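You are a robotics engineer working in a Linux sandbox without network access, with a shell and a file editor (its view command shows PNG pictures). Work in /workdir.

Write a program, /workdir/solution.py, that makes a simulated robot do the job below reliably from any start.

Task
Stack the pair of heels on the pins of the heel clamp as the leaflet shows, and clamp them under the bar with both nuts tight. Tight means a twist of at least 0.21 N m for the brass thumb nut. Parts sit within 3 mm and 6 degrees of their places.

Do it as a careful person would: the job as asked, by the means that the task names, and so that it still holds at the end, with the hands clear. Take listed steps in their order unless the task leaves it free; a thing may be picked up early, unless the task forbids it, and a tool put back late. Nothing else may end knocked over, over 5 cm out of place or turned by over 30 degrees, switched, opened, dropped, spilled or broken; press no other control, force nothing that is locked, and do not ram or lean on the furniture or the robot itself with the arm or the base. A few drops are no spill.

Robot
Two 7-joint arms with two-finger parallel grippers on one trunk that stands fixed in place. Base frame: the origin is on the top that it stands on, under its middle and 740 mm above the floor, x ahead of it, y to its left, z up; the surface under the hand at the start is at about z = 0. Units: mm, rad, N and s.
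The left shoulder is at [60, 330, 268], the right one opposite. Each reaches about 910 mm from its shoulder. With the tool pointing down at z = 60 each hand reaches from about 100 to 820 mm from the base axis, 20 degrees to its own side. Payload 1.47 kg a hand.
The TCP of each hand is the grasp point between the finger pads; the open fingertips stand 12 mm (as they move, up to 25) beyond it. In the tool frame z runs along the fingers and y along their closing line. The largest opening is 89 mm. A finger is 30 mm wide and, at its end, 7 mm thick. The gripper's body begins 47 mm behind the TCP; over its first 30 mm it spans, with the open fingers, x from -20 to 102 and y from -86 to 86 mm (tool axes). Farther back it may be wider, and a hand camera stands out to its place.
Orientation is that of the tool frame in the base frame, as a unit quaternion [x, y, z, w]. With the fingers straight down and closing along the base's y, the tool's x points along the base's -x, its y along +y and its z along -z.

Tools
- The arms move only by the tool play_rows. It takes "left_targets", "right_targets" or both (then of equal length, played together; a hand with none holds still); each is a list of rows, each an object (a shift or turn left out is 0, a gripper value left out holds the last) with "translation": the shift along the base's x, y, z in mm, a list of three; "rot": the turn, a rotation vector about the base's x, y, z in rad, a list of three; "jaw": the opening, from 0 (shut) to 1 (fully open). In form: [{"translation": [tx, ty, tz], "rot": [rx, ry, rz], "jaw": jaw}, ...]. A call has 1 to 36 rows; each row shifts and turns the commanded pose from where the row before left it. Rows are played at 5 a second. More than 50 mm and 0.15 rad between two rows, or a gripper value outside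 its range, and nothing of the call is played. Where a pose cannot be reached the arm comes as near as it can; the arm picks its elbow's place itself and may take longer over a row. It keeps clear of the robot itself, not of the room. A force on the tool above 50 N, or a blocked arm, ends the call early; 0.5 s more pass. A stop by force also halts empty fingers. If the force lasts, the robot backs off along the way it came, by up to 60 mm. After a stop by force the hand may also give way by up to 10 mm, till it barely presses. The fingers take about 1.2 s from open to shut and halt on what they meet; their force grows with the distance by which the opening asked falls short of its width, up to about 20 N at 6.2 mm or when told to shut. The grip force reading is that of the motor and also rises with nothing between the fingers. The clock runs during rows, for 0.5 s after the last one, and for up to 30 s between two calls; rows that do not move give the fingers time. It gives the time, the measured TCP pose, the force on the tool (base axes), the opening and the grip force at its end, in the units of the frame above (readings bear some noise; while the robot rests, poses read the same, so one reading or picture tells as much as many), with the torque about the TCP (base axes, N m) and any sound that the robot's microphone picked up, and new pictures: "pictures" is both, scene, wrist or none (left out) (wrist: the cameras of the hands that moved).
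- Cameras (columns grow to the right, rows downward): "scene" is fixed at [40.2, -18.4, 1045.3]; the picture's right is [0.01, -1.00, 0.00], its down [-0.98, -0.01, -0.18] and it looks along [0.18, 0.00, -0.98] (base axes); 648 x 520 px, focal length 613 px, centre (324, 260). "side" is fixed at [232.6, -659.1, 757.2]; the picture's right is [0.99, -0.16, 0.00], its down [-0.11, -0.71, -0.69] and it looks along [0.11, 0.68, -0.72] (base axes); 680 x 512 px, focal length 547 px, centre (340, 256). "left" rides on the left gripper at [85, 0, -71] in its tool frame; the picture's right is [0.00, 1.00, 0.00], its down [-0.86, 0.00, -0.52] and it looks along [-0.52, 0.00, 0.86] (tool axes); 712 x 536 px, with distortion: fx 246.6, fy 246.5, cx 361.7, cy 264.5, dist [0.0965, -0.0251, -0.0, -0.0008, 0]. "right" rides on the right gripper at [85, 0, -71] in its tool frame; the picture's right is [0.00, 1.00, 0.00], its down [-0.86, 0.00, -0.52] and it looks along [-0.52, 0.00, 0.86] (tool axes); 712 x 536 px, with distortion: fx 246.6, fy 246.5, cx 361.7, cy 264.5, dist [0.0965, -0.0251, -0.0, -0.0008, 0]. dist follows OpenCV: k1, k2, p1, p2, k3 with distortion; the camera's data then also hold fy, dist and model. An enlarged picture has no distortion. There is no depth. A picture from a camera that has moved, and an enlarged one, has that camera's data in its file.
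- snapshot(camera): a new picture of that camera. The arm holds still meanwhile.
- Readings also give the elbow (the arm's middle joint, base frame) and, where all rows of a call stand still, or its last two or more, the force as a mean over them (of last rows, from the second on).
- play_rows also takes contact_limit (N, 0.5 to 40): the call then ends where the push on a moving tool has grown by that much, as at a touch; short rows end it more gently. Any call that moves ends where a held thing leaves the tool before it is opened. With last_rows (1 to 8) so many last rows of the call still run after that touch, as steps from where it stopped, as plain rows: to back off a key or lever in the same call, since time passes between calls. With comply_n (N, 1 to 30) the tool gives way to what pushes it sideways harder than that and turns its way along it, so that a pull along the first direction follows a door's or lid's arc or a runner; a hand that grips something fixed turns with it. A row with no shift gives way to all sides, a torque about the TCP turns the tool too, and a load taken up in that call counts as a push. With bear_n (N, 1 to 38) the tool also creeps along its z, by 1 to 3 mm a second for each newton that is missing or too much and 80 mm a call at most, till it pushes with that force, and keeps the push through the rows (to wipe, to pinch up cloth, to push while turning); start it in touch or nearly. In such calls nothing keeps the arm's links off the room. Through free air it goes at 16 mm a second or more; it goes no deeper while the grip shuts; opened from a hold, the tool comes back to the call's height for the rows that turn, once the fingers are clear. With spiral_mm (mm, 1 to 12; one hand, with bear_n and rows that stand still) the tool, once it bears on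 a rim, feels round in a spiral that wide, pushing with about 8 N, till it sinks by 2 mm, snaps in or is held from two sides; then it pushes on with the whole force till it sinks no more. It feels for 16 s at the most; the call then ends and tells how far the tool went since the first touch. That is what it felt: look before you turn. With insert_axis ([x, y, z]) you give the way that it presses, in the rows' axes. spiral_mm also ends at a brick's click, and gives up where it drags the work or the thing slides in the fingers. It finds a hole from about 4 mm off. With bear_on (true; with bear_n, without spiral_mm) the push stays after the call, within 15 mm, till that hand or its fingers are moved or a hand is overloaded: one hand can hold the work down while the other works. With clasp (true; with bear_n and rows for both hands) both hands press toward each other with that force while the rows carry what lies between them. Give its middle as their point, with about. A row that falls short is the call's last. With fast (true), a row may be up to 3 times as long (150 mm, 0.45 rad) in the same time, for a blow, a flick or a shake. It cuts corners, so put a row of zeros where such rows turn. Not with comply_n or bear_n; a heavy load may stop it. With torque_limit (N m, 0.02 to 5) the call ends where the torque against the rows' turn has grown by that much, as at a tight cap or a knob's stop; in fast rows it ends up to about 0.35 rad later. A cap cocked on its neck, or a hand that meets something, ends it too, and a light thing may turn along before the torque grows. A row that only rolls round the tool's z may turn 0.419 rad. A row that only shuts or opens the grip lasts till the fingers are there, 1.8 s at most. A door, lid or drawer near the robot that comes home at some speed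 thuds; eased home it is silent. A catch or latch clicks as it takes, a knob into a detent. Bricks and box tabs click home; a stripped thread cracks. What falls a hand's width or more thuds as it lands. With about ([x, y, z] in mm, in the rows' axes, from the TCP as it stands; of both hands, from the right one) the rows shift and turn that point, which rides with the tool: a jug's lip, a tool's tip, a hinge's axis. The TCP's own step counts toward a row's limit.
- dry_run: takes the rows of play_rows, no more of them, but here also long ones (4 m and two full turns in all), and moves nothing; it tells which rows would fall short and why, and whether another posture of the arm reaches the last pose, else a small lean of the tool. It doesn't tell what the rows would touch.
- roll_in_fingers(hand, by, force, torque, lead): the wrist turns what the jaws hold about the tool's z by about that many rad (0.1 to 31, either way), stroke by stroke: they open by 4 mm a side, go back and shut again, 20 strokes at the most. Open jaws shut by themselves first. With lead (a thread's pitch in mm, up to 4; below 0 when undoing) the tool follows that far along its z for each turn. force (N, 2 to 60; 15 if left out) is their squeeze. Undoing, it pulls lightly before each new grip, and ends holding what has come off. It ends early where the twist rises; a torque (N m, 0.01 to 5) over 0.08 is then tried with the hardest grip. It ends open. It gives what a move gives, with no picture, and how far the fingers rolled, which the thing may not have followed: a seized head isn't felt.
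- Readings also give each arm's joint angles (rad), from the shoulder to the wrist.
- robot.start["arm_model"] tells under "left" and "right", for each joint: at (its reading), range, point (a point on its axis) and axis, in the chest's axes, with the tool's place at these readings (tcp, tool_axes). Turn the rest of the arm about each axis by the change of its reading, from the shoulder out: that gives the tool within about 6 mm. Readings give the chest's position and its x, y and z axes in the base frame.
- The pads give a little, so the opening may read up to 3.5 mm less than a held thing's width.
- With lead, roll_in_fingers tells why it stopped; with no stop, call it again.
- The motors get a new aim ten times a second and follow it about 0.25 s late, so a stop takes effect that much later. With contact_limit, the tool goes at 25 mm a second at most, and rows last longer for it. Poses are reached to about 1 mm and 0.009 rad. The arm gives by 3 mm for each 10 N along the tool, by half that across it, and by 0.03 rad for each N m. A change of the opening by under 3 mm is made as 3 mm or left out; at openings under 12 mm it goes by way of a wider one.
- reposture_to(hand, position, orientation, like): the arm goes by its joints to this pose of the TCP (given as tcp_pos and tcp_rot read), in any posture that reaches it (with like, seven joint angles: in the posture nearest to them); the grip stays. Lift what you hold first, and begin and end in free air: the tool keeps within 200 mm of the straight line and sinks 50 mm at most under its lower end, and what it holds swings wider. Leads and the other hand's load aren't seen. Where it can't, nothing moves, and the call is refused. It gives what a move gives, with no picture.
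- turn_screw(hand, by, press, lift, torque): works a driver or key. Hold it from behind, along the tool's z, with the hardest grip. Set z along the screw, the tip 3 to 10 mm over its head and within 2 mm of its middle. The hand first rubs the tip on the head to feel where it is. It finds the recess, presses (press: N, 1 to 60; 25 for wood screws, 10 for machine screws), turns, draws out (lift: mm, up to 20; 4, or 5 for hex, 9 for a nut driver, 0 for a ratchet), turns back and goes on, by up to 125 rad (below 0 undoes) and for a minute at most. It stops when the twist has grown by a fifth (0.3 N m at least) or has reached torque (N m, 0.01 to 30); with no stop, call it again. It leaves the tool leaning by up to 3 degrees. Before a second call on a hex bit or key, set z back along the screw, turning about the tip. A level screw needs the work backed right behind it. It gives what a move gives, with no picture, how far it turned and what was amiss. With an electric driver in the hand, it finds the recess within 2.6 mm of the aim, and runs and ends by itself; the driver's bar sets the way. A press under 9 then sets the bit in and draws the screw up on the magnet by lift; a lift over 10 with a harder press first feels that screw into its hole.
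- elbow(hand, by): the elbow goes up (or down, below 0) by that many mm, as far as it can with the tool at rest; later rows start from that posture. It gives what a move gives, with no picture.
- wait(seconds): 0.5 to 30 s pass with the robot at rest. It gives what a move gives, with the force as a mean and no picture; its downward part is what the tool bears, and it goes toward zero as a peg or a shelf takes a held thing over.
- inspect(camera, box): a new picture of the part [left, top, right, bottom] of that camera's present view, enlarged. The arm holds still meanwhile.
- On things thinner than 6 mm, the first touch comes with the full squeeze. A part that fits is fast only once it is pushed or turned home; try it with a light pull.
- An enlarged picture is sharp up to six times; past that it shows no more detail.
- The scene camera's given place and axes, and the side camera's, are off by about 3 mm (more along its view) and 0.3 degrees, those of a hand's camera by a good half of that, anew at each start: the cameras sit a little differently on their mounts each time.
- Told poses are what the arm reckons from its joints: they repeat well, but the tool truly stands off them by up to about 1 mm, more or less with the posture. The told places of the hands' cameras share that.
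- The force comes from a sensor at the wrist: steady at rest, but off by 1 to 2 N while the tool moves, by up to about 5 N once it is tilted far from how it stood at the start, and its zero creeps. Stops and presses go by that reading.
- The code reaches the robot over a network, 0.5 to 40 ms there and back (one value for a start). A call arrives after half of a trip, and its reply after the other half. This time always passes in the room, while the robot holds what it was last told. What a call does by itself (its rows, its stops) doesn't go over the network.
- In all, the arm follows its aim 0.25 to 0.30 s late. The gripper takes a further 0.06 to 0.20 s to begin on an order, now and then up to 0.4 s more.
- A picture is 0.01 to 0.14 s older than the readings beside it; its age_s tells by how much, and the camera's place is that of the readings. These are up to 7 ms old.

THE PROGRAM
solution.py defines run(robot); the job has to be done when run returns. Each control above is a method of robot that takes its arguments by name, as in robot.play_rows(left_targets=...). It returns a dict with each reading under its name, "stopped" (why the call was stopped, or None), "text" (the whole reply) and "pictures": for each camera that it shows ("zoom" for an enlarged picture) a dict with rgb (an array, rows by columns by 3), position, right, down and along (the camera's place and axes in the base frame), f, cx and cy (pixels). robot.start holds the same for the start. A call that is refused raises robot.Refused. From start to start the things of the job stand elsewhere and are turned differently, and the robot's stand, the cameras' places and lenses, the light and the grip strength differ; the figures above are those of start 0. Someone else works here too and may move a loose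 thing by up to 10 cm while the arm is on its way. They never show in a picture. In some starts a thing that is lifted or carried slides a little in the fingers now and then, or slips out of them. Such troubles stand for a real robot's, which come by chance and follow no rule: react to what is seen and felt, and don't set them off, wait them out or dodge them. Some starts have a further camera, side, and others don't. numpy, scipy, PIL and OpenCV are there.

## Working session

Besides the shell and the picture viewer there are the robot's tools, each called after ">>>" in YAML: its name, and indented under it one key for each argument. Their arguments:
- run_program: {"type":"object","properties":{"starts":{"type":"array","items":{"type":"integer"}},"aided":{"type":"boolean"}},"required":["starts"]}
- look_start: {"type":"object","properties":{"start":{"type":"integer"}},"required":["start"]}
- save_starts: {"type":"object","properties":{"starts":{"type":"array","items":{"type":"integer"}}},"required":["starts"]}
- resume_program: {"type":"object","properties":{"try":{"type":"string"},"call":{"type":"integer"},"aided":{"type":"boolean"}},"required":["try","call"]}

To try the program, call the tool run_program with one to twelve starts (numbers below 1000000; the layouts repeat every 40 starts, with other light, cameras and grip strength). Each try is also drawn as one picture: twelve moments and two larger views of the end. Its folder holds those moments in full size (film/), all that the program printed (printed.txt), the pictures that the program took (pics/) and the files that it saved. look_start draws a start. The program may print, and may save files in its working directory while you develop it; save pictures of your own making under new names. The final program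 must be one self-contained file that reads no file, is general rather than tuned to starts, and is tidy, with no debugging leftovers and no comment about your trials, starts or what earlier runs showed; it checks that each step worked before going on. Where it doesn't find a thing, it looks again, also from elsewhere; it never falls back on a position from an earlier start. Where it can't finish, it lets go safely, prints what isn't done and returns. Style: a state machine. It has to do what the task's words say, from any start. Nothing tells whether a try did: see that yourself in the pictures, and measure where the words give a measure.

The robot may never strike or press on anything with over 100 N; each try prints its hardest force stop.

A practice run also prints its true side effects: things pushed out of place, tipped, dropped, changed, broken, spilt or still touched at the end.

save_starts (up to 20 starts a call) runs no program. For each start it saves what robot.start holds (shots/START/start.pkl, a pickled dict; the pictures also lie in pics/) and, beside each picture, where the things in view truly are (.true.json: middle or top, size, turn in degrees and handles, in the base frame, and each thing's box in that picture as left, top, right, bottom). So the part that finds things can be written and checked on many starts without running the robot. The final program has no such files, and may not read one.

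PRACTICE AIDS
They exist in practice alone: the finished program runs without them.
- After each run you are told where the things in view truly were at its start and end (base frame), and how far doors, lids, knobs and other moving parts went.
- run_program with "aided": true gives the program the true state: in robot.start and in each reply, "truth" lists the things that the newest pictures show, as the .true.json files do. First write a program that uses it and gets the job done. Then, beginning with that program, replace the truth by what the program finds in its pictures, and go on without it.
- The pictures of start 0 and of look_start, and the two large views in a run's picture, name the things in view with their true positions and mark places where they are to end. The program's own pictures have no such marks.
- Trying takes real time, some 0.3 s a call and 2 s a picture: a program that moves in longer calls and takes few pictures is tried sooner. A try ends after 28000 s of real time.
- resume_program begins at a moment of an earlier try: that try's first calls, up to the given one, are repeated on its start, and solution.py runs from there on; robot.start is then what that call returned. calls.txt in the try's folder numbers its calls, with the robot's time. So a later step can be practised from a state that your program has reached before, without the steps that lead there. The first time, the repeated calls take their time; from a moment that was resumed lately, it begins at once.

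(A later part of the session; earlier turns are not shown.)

```bash
cd /workdir && cat src/i_bench.py
```

```text
# --------------------------------------------------------------------------- the bench

LEAST_SUPPORT = 0.62
STATIONS = tuple(flat_pose(side * STATION_X, 0, PLATE_TOP) for side in (1, -1))

# The leaflet's steps in their order: what goes on, and its seats in the clamp's frame.
STEPS = (*((kind, [shifted(station, UP * LAYER * layer) for station in STATIONS])
           for layer, kind in enumerate(HEELS)),
         (BAR, [flat_pose(0, 0, POST_TOP)]),
         (NUT, [flat_pose(side * STUD_X, 0, POST_TOP + BAR_HEIGHT) for side in (1, -1)]))


def surroundings(kind, frame, margin):
    return apply(frame, box_points(kind.low - margin * np.array([1, 1, 0.3]), kind.high + margin * np.array([1, 1, 0.3])))


def turned_like(kind, frame, model):
    """Of the poses in which a thing looks the same, the one that is turned most like a model."""
    period = {BAR: np.pi, NUT: np.pi / 6}.get(kind, 2 * np.pi)
    turn = yaw_of(inverse(frame) @ model)
    return frame @ flat_pose(0, 0, 0, turn - wrap(turn, period))


def best_fit(kind, guesses, view, spread, solids, axes=np.eye(3), enough=0.9):
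    """The best of the fits from some guesses; a fit that is borne out well enough ends the search."""
    best = Fit(guesses[0])
    for guess in guesses:
        found = fit(kind.shape, guess, view, spread, 5.0, solids, axes)
        found = fit(kind.shape, found.frame, view, spread, 2.0, solids, axes)
        best = max(best, found, key=lambda one: one.support)
        if best.support > enough:
            break
    return best


def measured(thing, view, solids):
    """A fit of a thing that lies about where it was sighted, level or propped up on something."""
    kind, frame, middle = thing.kind, thing.frame, thing.middle
    if kind not in PARTS:
        return best_fit(kind, [frame], view, (8, 8, 1.5, 0.004, 0.004, 0.05), solids)
    if kind is NUT:
        rests = [shifted(rest, UP * (middle[2] - 15)) for rest in kind.rests]
        guesses = [guess for _, guess in search(view, kind.shape, rests, middle, 14, 0.8, None, 8)[:8]]
    else:
        tilts = [side * 0.1 * frame[:3, 1] for side in (1, -1)] if kind is BAR else np.c_[circle(0.22, count=6), np.zeros(6)]
        guesses = [turned(levelled(frame, middle), tilt, middle) for tilt in (np.zeros(3), *tilts)]
    return best_fit(kind, [frame] + guesses, view, (6, 6, 6, 0.15, 0.15, 0.15), solids)


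class Bench:
    """What is known to lie on the bench and to sit on the clamp."""

    def __init__(self, arms):
        self.arms = arms
        self.things = []
        self.mounted = []       # (kind, seat) of each part on the clamp
        self.middle = -130.0    # the y of the work place, in front of the leaflet

    def sighted(self, *kinds):
        return [thing for thing in self.things if thing.kind in kinds]

    @property
    def clamp(self):
        return self.sighted(CLAMP)[0]

    def count_mounted(self, kind):
        return sum(mounted is kind for mounted, _ in self.mounted)

    def missing(self, kind):
        return kind.count - len(self.sighted(kind)) - self.count_mounted(kind)

    def next_step(self):
        """The first kind of part that still has open seats, and those seats."""
        for kind, seats in STEPS:
            seats = [seat for seat in seats if not any(seat is taken for _, taken in self.mounted)]
            if seats:
                return kind, seats
        return None, []

    def seat_of(self, part):
        """The open seat that a part sits on (a nut: anywhere on the thread above it), or None."""
        for seat in self.next_step()[1]:
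            offset = inverse(self.clamp.frame @ seat) @ turned_like(part.kind, part.frame, self.clamp.frame)
            if part.kind is NUT:
                offset = flat_pose(0, 0, -np.clip(offset[2, 3], 0, THREAD_TOP - seat[2, 3])) @ offset
                offset = offset @ flat_pose(0, 0, 0, -yaw_of(offset))
            if is_near(offset, np.eye(4), 2.2, 0.07):
                return seat
        return None

    def mount(self, part, seat):
        self.things.remove(part)
        self.mounted.append((part.kind, seat))

    def assembly(self):
        """The clamp's shape with what is mounted on it."""
        shape = Shape().add(CLAMP.shape, np.eye(4), 1.0)
        for kind, seat in self.mounted:
            shape.add(kind.shape, seat, 0.0 if kind is NUT else 0.4)
        return shape

    def solids(self, *left_out):
        solids = []
        for thing in self.things:
            if thing not in left_out:
                solids += self.assembly().placed_solids(thing.frame) if thing.kind is CLAMP else thing.solids()
        return solids

    def screens(self, *left_out):
        """The solids that may hide something."""
        return self.solids(*left_out, *self.sighted(*BOARDS)) + self.arms.load_solids()

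    def model(self, kind):
        """A kind of thing as it looks by now."""
        return replace(CLAMP, shape=self.assembly()) if kind is CLAMP else kind

    def is_new(self, one):
        """Whether a sighting is not just a known thing seen again, or seen as something else."""
        if one.kind not in PARTS:
            return all(norm(one.middle - two.middle) > 100 for two in self.sighted(CLAMP, *BOARDS))
        solids = [solid for part in self.sighted(*PARTS) for solid in part.solids()]
        for clamp, (kind, seat) in itertools.product(self.sighted(CLAMP), self.mounted):
            solids += kind.shape.placed_solids(clamp.frame @ seat)
        return (all(solid.gap(one.middle) > 0 for solid in solids)
                and all(norm(one.middle - two.middle) > 20 for two in self.sighted(one.kind)))

    def is_mark(self, one):
        """Whether a sighting is one of the heel marks on the clamp's plate, taken for a lift."""
        return one.kind is WIDE and any(is_near(one.frame, clamp.frame @ station, 30.0, 0.15) and self.seat_of(one) is None
                                        for clamp in self.sighted(CLAMP) for station in STATIONS)

    def measure(self, camera, thing):
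        """Bring a thing's pose up to date from a close picture.  Gives whether the picture bears it out."""
        view = self.arms.look(camera, surroundings(thing.kind, thing.frame, 15))
        screens = self.screens(thing)
        found = measured(replace(thing, kind=self.model(thing.kind)), view, screens)
        if found.support < LEAST_SUPPORT or found.seen < 0.4:
            return False
        if thing.kind in HEELS and tint_share(view, thing.kind, found.frame, screens) < 0.4:
            return False
        thing.frame, thing.score = turned_like(thing.kind, found.frame, thing.frame), found.support
        return True

    def scan(self, camera, low, high, kinds=(CLAMP, *BOARDS, *PARTS), heights=(0.0,)):
        """Look over a part of the bench for missing things, and then closely at each that seems to be there."""
        view = self.arms.look(camera, box_points((*low, 0), (*high, 0)))
        for kind in filter(self.missing, kinds):
            least = 0.55 if kind in BOARDS else 0.42
            for one in sightings_in(view, self.model(kind), low, high, self.screens(), heights)[:kind.count + 2]:
                one.kind = kind
                if self.missing(kind) and one.score > least and self.is_new(one):
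                    if self.measure(camera, one) and self.is_new(one):
                        self.things.append(one)
                    self.things = [thing for thing in self.things if not self.is_mark(thing)]
        self.arms.room.take_in(np.array([thing.middle for thing in self.things] + [np.zeros(3)]), 200.0)

    def overlook(self, place, height, headings):
        """Bring a hand's camera over a place, from the first heading that allows it.  Gives that hand, or None."""
        arms = self.arms
        hands = list(arms.loads) or HANDS
        for back, heading in itertools.product((0, 70, 140), headings):
            tool = pointing_down((*place + back * np.array([np.cos(heading), np.sin(heading)]), height), heading)
            runs = {hand: arms.planner(hand).run([tool], arms.joints(hand)) for hand in hands}
            costs = {hand: run.cost + 0.5 * arms.is_parked(hand) for hand, run in runs.items() if run}
            if costs:
                hand = min(costs, key=costs.get)
                arms.go(hand, runs[hand].first)
                return hand
        return None

    def survey(self, offsets=(-290, 0, 290), x=320.0, headings=(0.0, 0.6, -0.6)):
        """Bring a camera over one stretch of the bench after another; yields the camera and the stretch."""
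        for y in self.middle + np.array(offsets):
            hand = self.overlook(np.array([x, y]), 300.0, headings)
            if hand is not None:
                yield hand, (x - 270, y - 200), (x + 180, y + 200)

    def outlooks(self, place):
        """Like survey: first about a place, if one is given, and then over all the bench from other sides."""
        if place is not None:
            for turn in (0.0, 1.3, -1.3):
                hand = self.overlook(place, 230.0, turn + np.array([0.0, 0.5, -0.5]))
                if hand is not None:
                    yield hand, place - 150, place + 150
        yield from self.survey((150, -150, -450, 400), 260.0)
        for hand in HANDS:
            if hand not in self.arms.loads:
                self.arms.park(hand)
        for camera, y, x in itertools.product(sorted(set(self.arms.lenses) - set(HANDS)), (-300, 0, 300, -600), (350, 50)):
            yield camera, (x - 150, self.middle + y - 150), (x + 150, self.middle + y + 150)
        yield from self.survey((-290, 0, 290), 300.0, (1.2, -1.2, 0.6, -0.6))

    def locate_clamp(self, camera):
        """Bring the clamp's pose up to date from a close picture.  Gives whether the picture bears it out."""
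        view = self.arms.look(camera, surroundings(CLAMP, self.clamp.frame, 5))
        found = fit(self.assembly(), self.clamp.frame, view, (3, 3, 1.5, 0.003, 0.003, 0.02), 3.0,
                    self.screens(self.clamp))
        if found.support < LEAST_SUPPORT or found.seen < 0.4:
            return False
        self.clamp.frame = found.frame
        return True

    def free_spots(self, part):
        """Costs, places and turns at which a part has room about it, on the bench or on a board."""
        spots = np.array(list(itertools.product(np.arange(180, 400, 20.0), self.middle + np.arange(-380, 381, 20.0), [4.0])))
        from_robot = np.min([norm(spots[:, :2] - (60, y)) for y in (-330, 0, 330)], 0)
        outline = (part.kind.points(levelled(part.frame, part.middle)) - part.middle) * (1, 1, 0)
        solids, chosen = self.solids(part, *self.sighted(*BOARDS)) + self.arms.room.solids, []
        for turn in (0, 0.8, -0.8, 1.6, -1.6, np.pi):
            points = spots[:, None] + outline @ rotation(UP * turn).T
            room = np.min([solid.gap(points + UP * height).min(1) for solid in solids for height in (0, 8)], 0)
            places = spots * (1, 1, 0)
            for board in self.sighted(*BOARDS):
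                gaps = (np.abs(apply(inverse(board.frame), points)) - board.kind.high)[..., :2].max(2)
                on_board = gaps.max(1) < 0
                room = np.minimum(room, np.where(on_board, 99, gaps.min(1)))
                places[on_board, 2] = LAYER
            costs = (norm(spots - part.middle) / 400 + abs(turn) / 4 + np.maximum(240 - from_robot, 0) / 30
                     + np.maximum(40 - room, 0) / 20 + 99 * (room < 18))
            for _ in range(3):
                best = costs.argmin()
                if costs[best] < 99:
                    chosen.append((costs[best], places[best], turn))
                costs = costs + 99 * (norm(spots - spots[best]) < 70)
        return chosen
```

```bash
cd /workdir && cat src/j_job.py src/z_run.py
```

```text
# --------------------------------------------------------------------------- the job

READY = 38.0            # from this far off a part is seen a last time before it is gripped
NEAR = 5.0              # from this far over the pins or studs a held part is lined up
MOST_SETBACKS = 10      # on the way to one seat
SNUG, TIGHT, AMPLY_TIGHT = 0.12, 0.21, 0.33     # twists on a nut, in N m


class Impasse(Exception):
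    """The job cannot be finished."""


def entry_height(kind):
    """The height over the clamp's foot at which a part meets the pins or studs."""
    return STUD_TOP if kind in (BAR, NUT) else PIN_TOP


class Job:
    """The state machine.  Each state is a method that gives the next state, or raises a Setback."""

    def __init__(self, robot):
        self.arms = Arms(robot)
        self.bench = Bench(self.arms)
        self.part = None        # the sighting of the part in work
        self.plan = None        # how it is taken up
        self.grip = None        # how it is held; None while the hands are empty
        self.placing = None     # where it is bound for
        self.seat = None        # that place in the clamp's frame
        self.aside = False      # whether it is only to be moved to a handier place
        self.sought = None      # a missing kind of thing, and where to look first
        self.turned = 0.0       # how far the nut in work has been turned
        self.idle_twist = 0.0   # what the wrist reads with the fingers open about that nut
        self.setbacks = 0

    @property
    def hand(self):
        return self.plan.hand

    def run(self, state=None):
        state = state or self.prepare
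        while state is not None:
            try:
                state = state()
            except Setback as setback:
                print(f"Setback: {setback}.")
                self.setbacks += 1
                state = self.recover if self.setbacks <= MOST_SETBACKS else self.give_up
            except Impasse as impasse:
                print(f"Impasse: {impasse}.")
                state = self.give_up

    # ----- finding things

    def prepare(self):
        """Find the leaflet, so as to keep clear of it, and how the hands' cameras sit."""
        arms = self.arms
        leaflet = find_leaflet([arms.viewed(*shot) for shot in arms.robot.start["pictures"].items()])
        if leaflet is None:
            arms.room.solids = [leaflet_solid(390.0, 0.0, 900.0)]
        else:
            arms.room.solids = [leaflet_solid(*leaflet[0])]
            self.bench.middle = leaflet[0][1]
        for hand in HANDS:
            arms.calibrate(hand)
        return self.survey

    def survey(self):
        for outlook in self.bench.survey():
            self.bench.scan(*outlook)
        return self.choose

    def lose(self, thing, place):
        """Forget where a thing was, and have it searched for about a place."""
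        if thing in self.bench.things:
            self.bench.things.remove(thing)
        self.sought = thing.kind, place[:2]

    def search(self):
        (kind, place), self.sought = self.sought, None
        missing = self.bench.missing(kind)
        for count, outlook in enumerate(self.bench.outlooks(place)):
            self.bench.scan(*outlook, (kind,), (0.0, 22.0, 45.0) if count and kind is not CLAMP else (0.0,))
            if self.bench.missing(kind) < missing:
                return self.choose if self.grip is None else self.carry
        raise Impasse(f"a {kind.name} cannot be found")

    # ----- taking up a part

    def seat_goals(self):
        kind, seats = self.bench.next_step()
        turns = {BAR: np.pi * np.arange(2), NUT: np.pi / 6 * np.arange(12)}.get(kind, [0.0])
        return [(0.0, self.bench.clamp.frame @ seat @ flat_pose(0, 0, 0, yaw)) for seat in seats for yaw in turns]

    def choose(self):
        """Decide which part goes on next, and how."""
        bench = self.bench
        kind = bench.next_step()[0]
        if kind is None:
            return self.finish
        if bench.missing(CLAMP) or not bench.sighted(kind):
            self.sought = CLAMP if bench.missing(CLAMP) else kind, None
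            return self.search
        parts = bench.sighted(kind)[::-1]
        for self.part in parts:
            self.seat = bench.seat_of(self.part)
            if self.seat is not None:
                return self.engage if kind is NUT else self.note_mounted
        for self.aside, self.part in itertools.product((False, True), parts):
            self.plan = self.plan_aside() if self.aside else self.plan_mounting()
            if self.plan is not None:
                return self.examine
        raise Impasse(f"no hand can take up a {kind.name}")

    def note_mounted(self):
        self.bench.mount(self.part, self.seat)
        self.setbacks, self.turned = 0, 0.0
        return self.choose

    def plan_mounting(self):
        part, goals = self.part, self.seat_goals()
        if tilt_of(part.frame) > MOST_TILT:
            return None
        return plan_transfer(self.arms, part, upright_grips(part.kind), lambda grip: goals, self.bench.solids(part))

    def plan_aside(self):
        part, spots = self.part, self.bench.free_spots(self.part)
        fallen = part.kind is NUT and tilt_of(part.frame) > MOST_TILT
        grips = righting_grips(part.frame) if fallen else upright_grips(part.kind, steep=True)
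        return plan_transfer(self.arms, part, grips, lambda grip: resting_goals(part, grip, spots), self.bench.solids(part))

    def examine(self):
        """Come up to the part, and see on the way that it still lies as planned."""
        arms, part, plan = self.arms, self.part, self.plan
        planned = part.frame
        arms.go(plan.hand, plan.run.first)
        arms.grip(plan.hand, plan.opening)
        for distance in (HOVER, READY):
            if distance < HOVER:
                arms.move(plan.hand, plan.grip.tool(part.frame) @ pose(-distance * UP))
            if not self.bench.measure(plan.hand, part):
                self.lose(part, part.middle)
                raise Setback(f"the {part.kind.name} is not where it was")
            if not is_near(part.frame, planned, 6.0, 0.1):
                part.failed_grips.clear()
                raise Setback(f"the {part.kind.name} does not lie as it seemed to")
        return self.grasp

    def holds(self):
        return -6 < self.arms.opening(self.hand) - self.grip.width < 4

    def grasp(self):
        arms, part, hand, grip = self.arms, self.part, self.hand, self.plan.grip
        tool = grip.tool(part.frame)
        leaving = departure(part.kind, grip, tool)
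        part.failed_grips.append((hand, grip.held))
        if not arms.reaches(hand, [tool] + leaving):
            raise Setback(f"the {hand} hand does not reach the {part.kind.name}")
        arms.move(hand, tool @ pose((4 - READY) * UP))
        if arms.feel(hand, tool, 5.0, 3.0) > 2.5:
            raise Setback(f"something is in the fingers' way at the {part.kind.name}")
        arms.grip(hand, 0.0)
        self.grip = grip
        if not self.holds():
            self.grip = None
            arms.grip(hand, self.plan.opening)
            raise Setback(f"the fingers missed the {part.kind.name}")
        self.bench.things.remove(part)
        arms.loads[hand] = part.kind, grip.held
        for target in leaving:
            arms.move(hand, target, 12.0)
        return self.carry

    # ----- carrying and mounting it

    def carry(self):
        """Take the part over an open seat, or over a free spot where that cannot be."""
        arms, bench, part = self.arms, self.bench, self.part
        if not self.holds():
            raise Setback(f"the {part.kind.name} has slipped out of the fingers")
        for self.aside in (self.aside, True):
            goals = resting_goals(part, self.grip, bench.free_spots(part)) if self.aside else self.seat_goals()
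            self.placing = plan_placing(arms.room, self.hand, part.kind, self.grip, goals, bench.solids(), arms.joints(self.hand))
            if self.placing is not None:
                arms.go(self.hand, self.placing.run.first)
                return self.set_down if self.aside else self.align
        raise Impasse(f"there is no place for the {part.kind.name}")

    def see_load(self):
        """Find how the part sits in the fingers.  Gives whether the picture bears that out."""
        arms, kind, grip = self.arms, self.part.kind, self.grip
        if not self.holds():
            raise Setback(f"the {kind.name} has slipped out of the fingers")
        tool = arms.tool(self.hand)
        view = arms.look(self.hand, surroundings(kind, tool @ grip.held, 10))
        pivot = pose(UP * (tip_depth(grip.width) - 3))
        guesses = [tool @ pivot @ pose((x, 0, 0), rotation((0, turn, 0))) @ inverse(pivot) @ grip.held
                   for turn in (0, 0.25, -0.25) for x in (0, 7, -7)]
        model = kind.squeezed(grip.held[1, :3], arms.opening(self.hand) / grip.width) if kind is TIP else kind
        found = best_fit(model, guesses, view, (5, 0.7, 4, 0.05, 0.15, 0.05), (), tool[:3, :3], 0.8)
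        if found.support > LEAST_SUPPORT:
            self.grip = Grip(inverse(tool) @ found.frame, grip.width, grip.cost)
            arms.loads[self.hand] = kind, self.grip.held
        self.part.frame = tool @ self.grip.held
        return found.support > LEAST_SUPPORT

    def let_go(self):
        """Open the fingers, and leave the part as a loose one where it is now."""
        arms, part = self.arms, self.part
        part.frame = arms.tool(self.hand) @ self.grip.held
        arms.release(self.hand, self.grip.width + RELEASE)
        self.grip, arms.loads = None, {}
        part.failed_grips.clear()
        self.bench.things.append(part)
        arms.rise(self.hand)

    def set_down(self):
        arms, hand, planned = self.arms, self.hand, self.grip
        self.see_load()
        if not is_near(self.grip.held, planned.held, 3.0, 0.1):
            return self.carry
        tool = planned.tool(self.placing.goal)
        arms.feel(hand, shifted(tool, UP * 20), 6.0, 5.0)
        if arms.feel(hand, shifted(tool, -UP), 4.0) > 7:
            raise Setback(f"something is in the way of the {self.part.kind.name}")
        self.let_go()
        self.part.frame = levelled(self.part.frame, self.part.middle)
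        self.setbacks += 1
        return self.check

    def seated_tool(self, height=0.0):
        """The tool's pose with the part over its seat."""
        seat = turned_like(self.part.kind, self.bench.clamp.frame @ self.seat, self.placing.goal)
        return self.grip.tool(shifted(seat, UP * height))

    def see_clamp(self):
        """Find the clamp exactly; where the load hides it, from either side."""
        arms, bench, hand = self.arms, self.bench, self.hand
        if bench.locate_clamp(hand):
            return
        start = arms.aims[hand]
        sides = [shifted(start, bench.clamp.frame[:3, 1] * way) for way in (50, -50)]
        for side in sorted(sides, key=lambda side: -side[0, 3]):
            if arms.can_move(hand, side):
                arms.move(hand, side)
                found = bench.locate_clamp(hand)
                arms.move(hand, start)
                if found:
                    return
        self.lose(bench.clamp, bench.clamp.middle)
        raise Setback("the clamp is not where it was")

    def align(self):
        """Line the part up just over the pins or studs, by pictures of both."""
        arms, bench, kind, hand = self.arms, self.bench, self.part.kind, self.hand
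        self.seat = min(bench.next_step()[1], key=lambda seat: apart(bench.clamp.frame @ seat, self.placing.goal)[0])
        for attempt in range(5):
            if not self.see_load():
                self.aside = True
                raise Setback(f"the {kind.name} cannot be made out in the fingers")
            if attempt == 0:
                self.see_clamp()
            else:
                bench.locate_clamp(hand)
            target, end = self.seated_tool(entry_height(kind) - self.seat[2, 3] + NEAR), self.seated_tool()
            if not hand_is_clear(end, (self.grip.width,), bench.solids()) or not arms.reaches(hand, [target, end]):
                self.aside = True
                raise Setback(f"the {kind.name} cannot be put on as it is held")
            if is_near(arms.tool(hand), target, 2.0, 0.02):
                return self.insert
            if not is_near(shifted(arms.tool(hand), UP * (target - arms.tool(hand))[2, 3]), target, 5.0, 0.05):
                arms.move(hand, carrying_pose(kind, self.grip, end), 15.0)
            arms.move(hand, target, 15.0)
        raise Setback(f"the {kind.name} does not line up")

    def insert(self):
        arms, kind, hand = self.arms, self.part.kind, self.hand
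        rest, push, step = (THREAD_TOP - self.seat[2, 3], 4.0, 1.0) if kind is NUT else (0.0, 9.0, 1.5)
        start = self.seated_tool(entry_height(kind) - self.seat[2, 3] + 3)
        arms.move(hand, start)
        arms.feel(hand, self.seated_tool(rest - 1.5), push, step)
        if (arms.tool(hand) - self.seated_tool(rest))[2, 3] > 1.8 and arms.feel(hand, start, 12.0) < 2:
            raise Setback(f"the {kind.name} did not go down to its seat")
        self.let_go()
        return self.check

    def check(self):
        """See where the part has come to lie."""
        if not self.bench.measure(self.hand, self.part):
            self.lose(self.part, self.part.middle)
            raise Setback(f"the {self.part.kind.name} is not where it was let go")
        return self.choose

    # ----- screwing down a nut

    def see_nut(self):
        """Find the nut on its stud.  Gives its height over its seat."""
        bench, nut = self.bench, self.part
        view = self.arms.look(self.hand, surroundings(NUT, nut.frame, 15))
        guesses = [flat_pose(*nut.frame[:3, 3], yaw) for yaw in np.arange(3) * np.pi / 18]
        found = best_fit(NUT, guesses, view, (2, 2, 2, 0.03, 0.03, 0.2), bench.screens(nut, bench.clamp))
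        if found.support < LEAST_SUPPORT:
            self.lose(nut, nut.middle)
            raise Setback("the nut is not to be seen on its stud")
        nut.frame = found.frame
        offset = (found.frame - bench.clamp.frame @ self.seat)[:3, 3]
        return offset[2]

    def engage(self):
        """Bring open fingers about a nut that sits on its stud."""
        arms, nut = self.arms, self.part
        strokes = [plan_stroke(arms, hand, self.bench.clamp.frame @ self.seat) for hand in HANDS]
        if not any(strokes):
            raise Impasse("no hand can turn the nut")
        self.plan = stroke = min(filter(None, strokes), key=lambda one: one.cost + 0.5 * arms.is_parked(one.hand))
        arms.go(stroke.hand, stroke.posture)
        arms.grip(stroke.hand, NUT_GRIP_WIDTH + RELEASE)
        self.see_nut()
        if not arms.reaches(stroke.hand, [stroke.tool(nut.frame), *self.helix(stroke.tool(nut.frame), stroke.angle, 0.3)]):
            arms.room.refused[stroke.hand].append(stroke.posture)
            raise Setback(f"the {stroke.hand} hand does not reach all round the nut")
        arms.move(stroke.hand, stroke.tool(nut.frame, NUT_HEIGHT + 3))
        self.see_nut()
        if arms.feel(stroke.hand, stroke.tool(nut.frame)) > 2.5:
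            raise Setback("something is in the fingers' way at the nut")
        return self.run_down

    def helix(self, start, angle, step):
        """The poses by which a tool turns clockwise with the nut."""
        axis = (start @ self.plan.grip.held)[:3, 3]
        return [shifted(turned(start, -UP * turn, axis), -UP * PITCH * turn / (2 * np.pi))
                for turn in np.linspace(0, angle, int(abs(angle) / step) + 2)[1:]]

    def stroke_done(self):
        """How far the hand has turned since the stroke's beginning."""
        return wrap(self.plan.yaw - yaw_of(self.arms.aims[self.hand] @ self.plan.grip.held) - 2.5) + 2.5

    def run_down(self):
        """Make one stroke, which ends early where the nut meets the bar."""
        arms, hand, stroke, nut = self.arms, self.hand, self.plan, self.part
        height = self.see_nut()
        if self.turned > 2 * np.pi * (THREAD_TOP - self.seat[2, 3] + 5) / PITCH:
            raise Impasse("the nut turns without coming tight")
        arms.move(hand, stroke.tool(nut.frame))
        self.idle_twist = arms.twist(hand)
        arms.grip(hand, 0.0)
        if abs(arms.opening(hand) - NUT_GRIP_WIDTH) > 4:
            raise Setback("the fingers missed the nut")
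        height -= PITCH * stroke.angle / (2 * np.pi)
        stopped = arms.play(hand, self.helix(arms.aims[hand], stroke.angle, 0.14 if height > 1 else 0.08), torque_limit=SNUG)
        if stopped and height > 1.5:
            raise Setback(f"the nut does not turn freely ({stopped})")
        return self.tighten if stopped else self.turn_back

    def turn_back(self):
        arms, hand, angle = self.arms, self.hand, self.stroke_done()
        self.turned += angle
        self.part.frame = shifted(self.part.frame, -UP * PITCH * angle / (2 * np.pi))
        arms.release(hand, NUT_GRIP_WIDTH + RELEASE)
        if arms.play(hand, self.helix(arms.aims[hand], -angle, 0.14)):
            raise Setback("the hand could not turn back about the nut")
        return self.run_down

    def tighten(self):
        """Turn on in small steps till the twist is ample, or till the nut forces the fingers apart."""
        arms, hand = self.arms, self.hand
        twists, width = [0.0, 0.0], arms.opening(hand)
        while self.stroke_done() < self.plan.angle:
            if arms.play(hand, self.helix(arms.aims[hand], 0.035, 0.02)):
                raise Setback("the hand was stopped while tightening")
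            twists.append(arms.twist(hand) - self.idle_twist)
            twist, slipping = np.convolve(twists, np.ones(3) / 3, "valid").max(), arms.opening(hand) > width + 1
            if twist > (TIGHT + 0.04 if slipping else AMPLY_TIGHT):
                print(f"A nut is tight, with a twist of {twist:.2f} N m.")
                arms.release(hand, NUT_GRIP_WIDTH + RELEASE)
                arms.rise(hand)
                return self.note_mounted
            if slipping:
                raise Setback(f"the fingers slipped round the nut at {twist:.2f} N m")
        return self.turn_back

    # ----- when things go wrong, and the end

    def recover(self):
        """Get the hands clear of the work, and go on from what they hold."""
        arms = self.arms
        if isinstance(self.plan, Stroke):
            arms.release(self.hand, NUT_GRIP_WIDTH + RELEASE)
        if self.grip is not None and not self.holds():
            self.grip, arms.loads = None, {}
            self.lose(self.part, arms.tool(self.hand)[:3, 3])
            arms.rise(self.hand)
            arms.grip(self.hand, FULL_OPENING)
        for hand in HANDS:
            arms.rise(hand)
        if self.sought is not None:
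            return self.search
        return self.choose if self.grip is None else self.carry

    def give_up(self):
        """Put down what is held: on a free spot or, failing that, on what lies under the hand."""
        arms = self.arms
        with suppress(Setback, Impasse):
            self.recover()
            if self.grip is not None:
                self.aside = True
                self.carry()
        if self.grip is not None:
            with suppress(Setback):
                lowest = apply(arms.tool(self.hand), arms.load_points(self.hand))[:, 2].min()
                arms.feel(self.hand, shifted(arms.aims[self.hand], -UP * lowest), 4.0)
            with suppress(Setback):
                self.let_go()
        return self.finish

    def finish(self):
        """Take both hands away from the work, and tell what is left undone."""
        for hand in sorted(HANDS, key=self.arms.is_parked):
            with suppress(Setback):
                self.arms.park(hand)
        undone = [f"{len(seats) - self.bench.count_mounted(kind)} x {kind.name}"
                  for kind, seats in STEPS if self.bench.count_mounted(kind) < len(seats)]
        print(f"Not done: {', '.join(undone)}." if undone else "The heels are stacked and clamped.")


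def run(robot):
    Job(robot).run()
```

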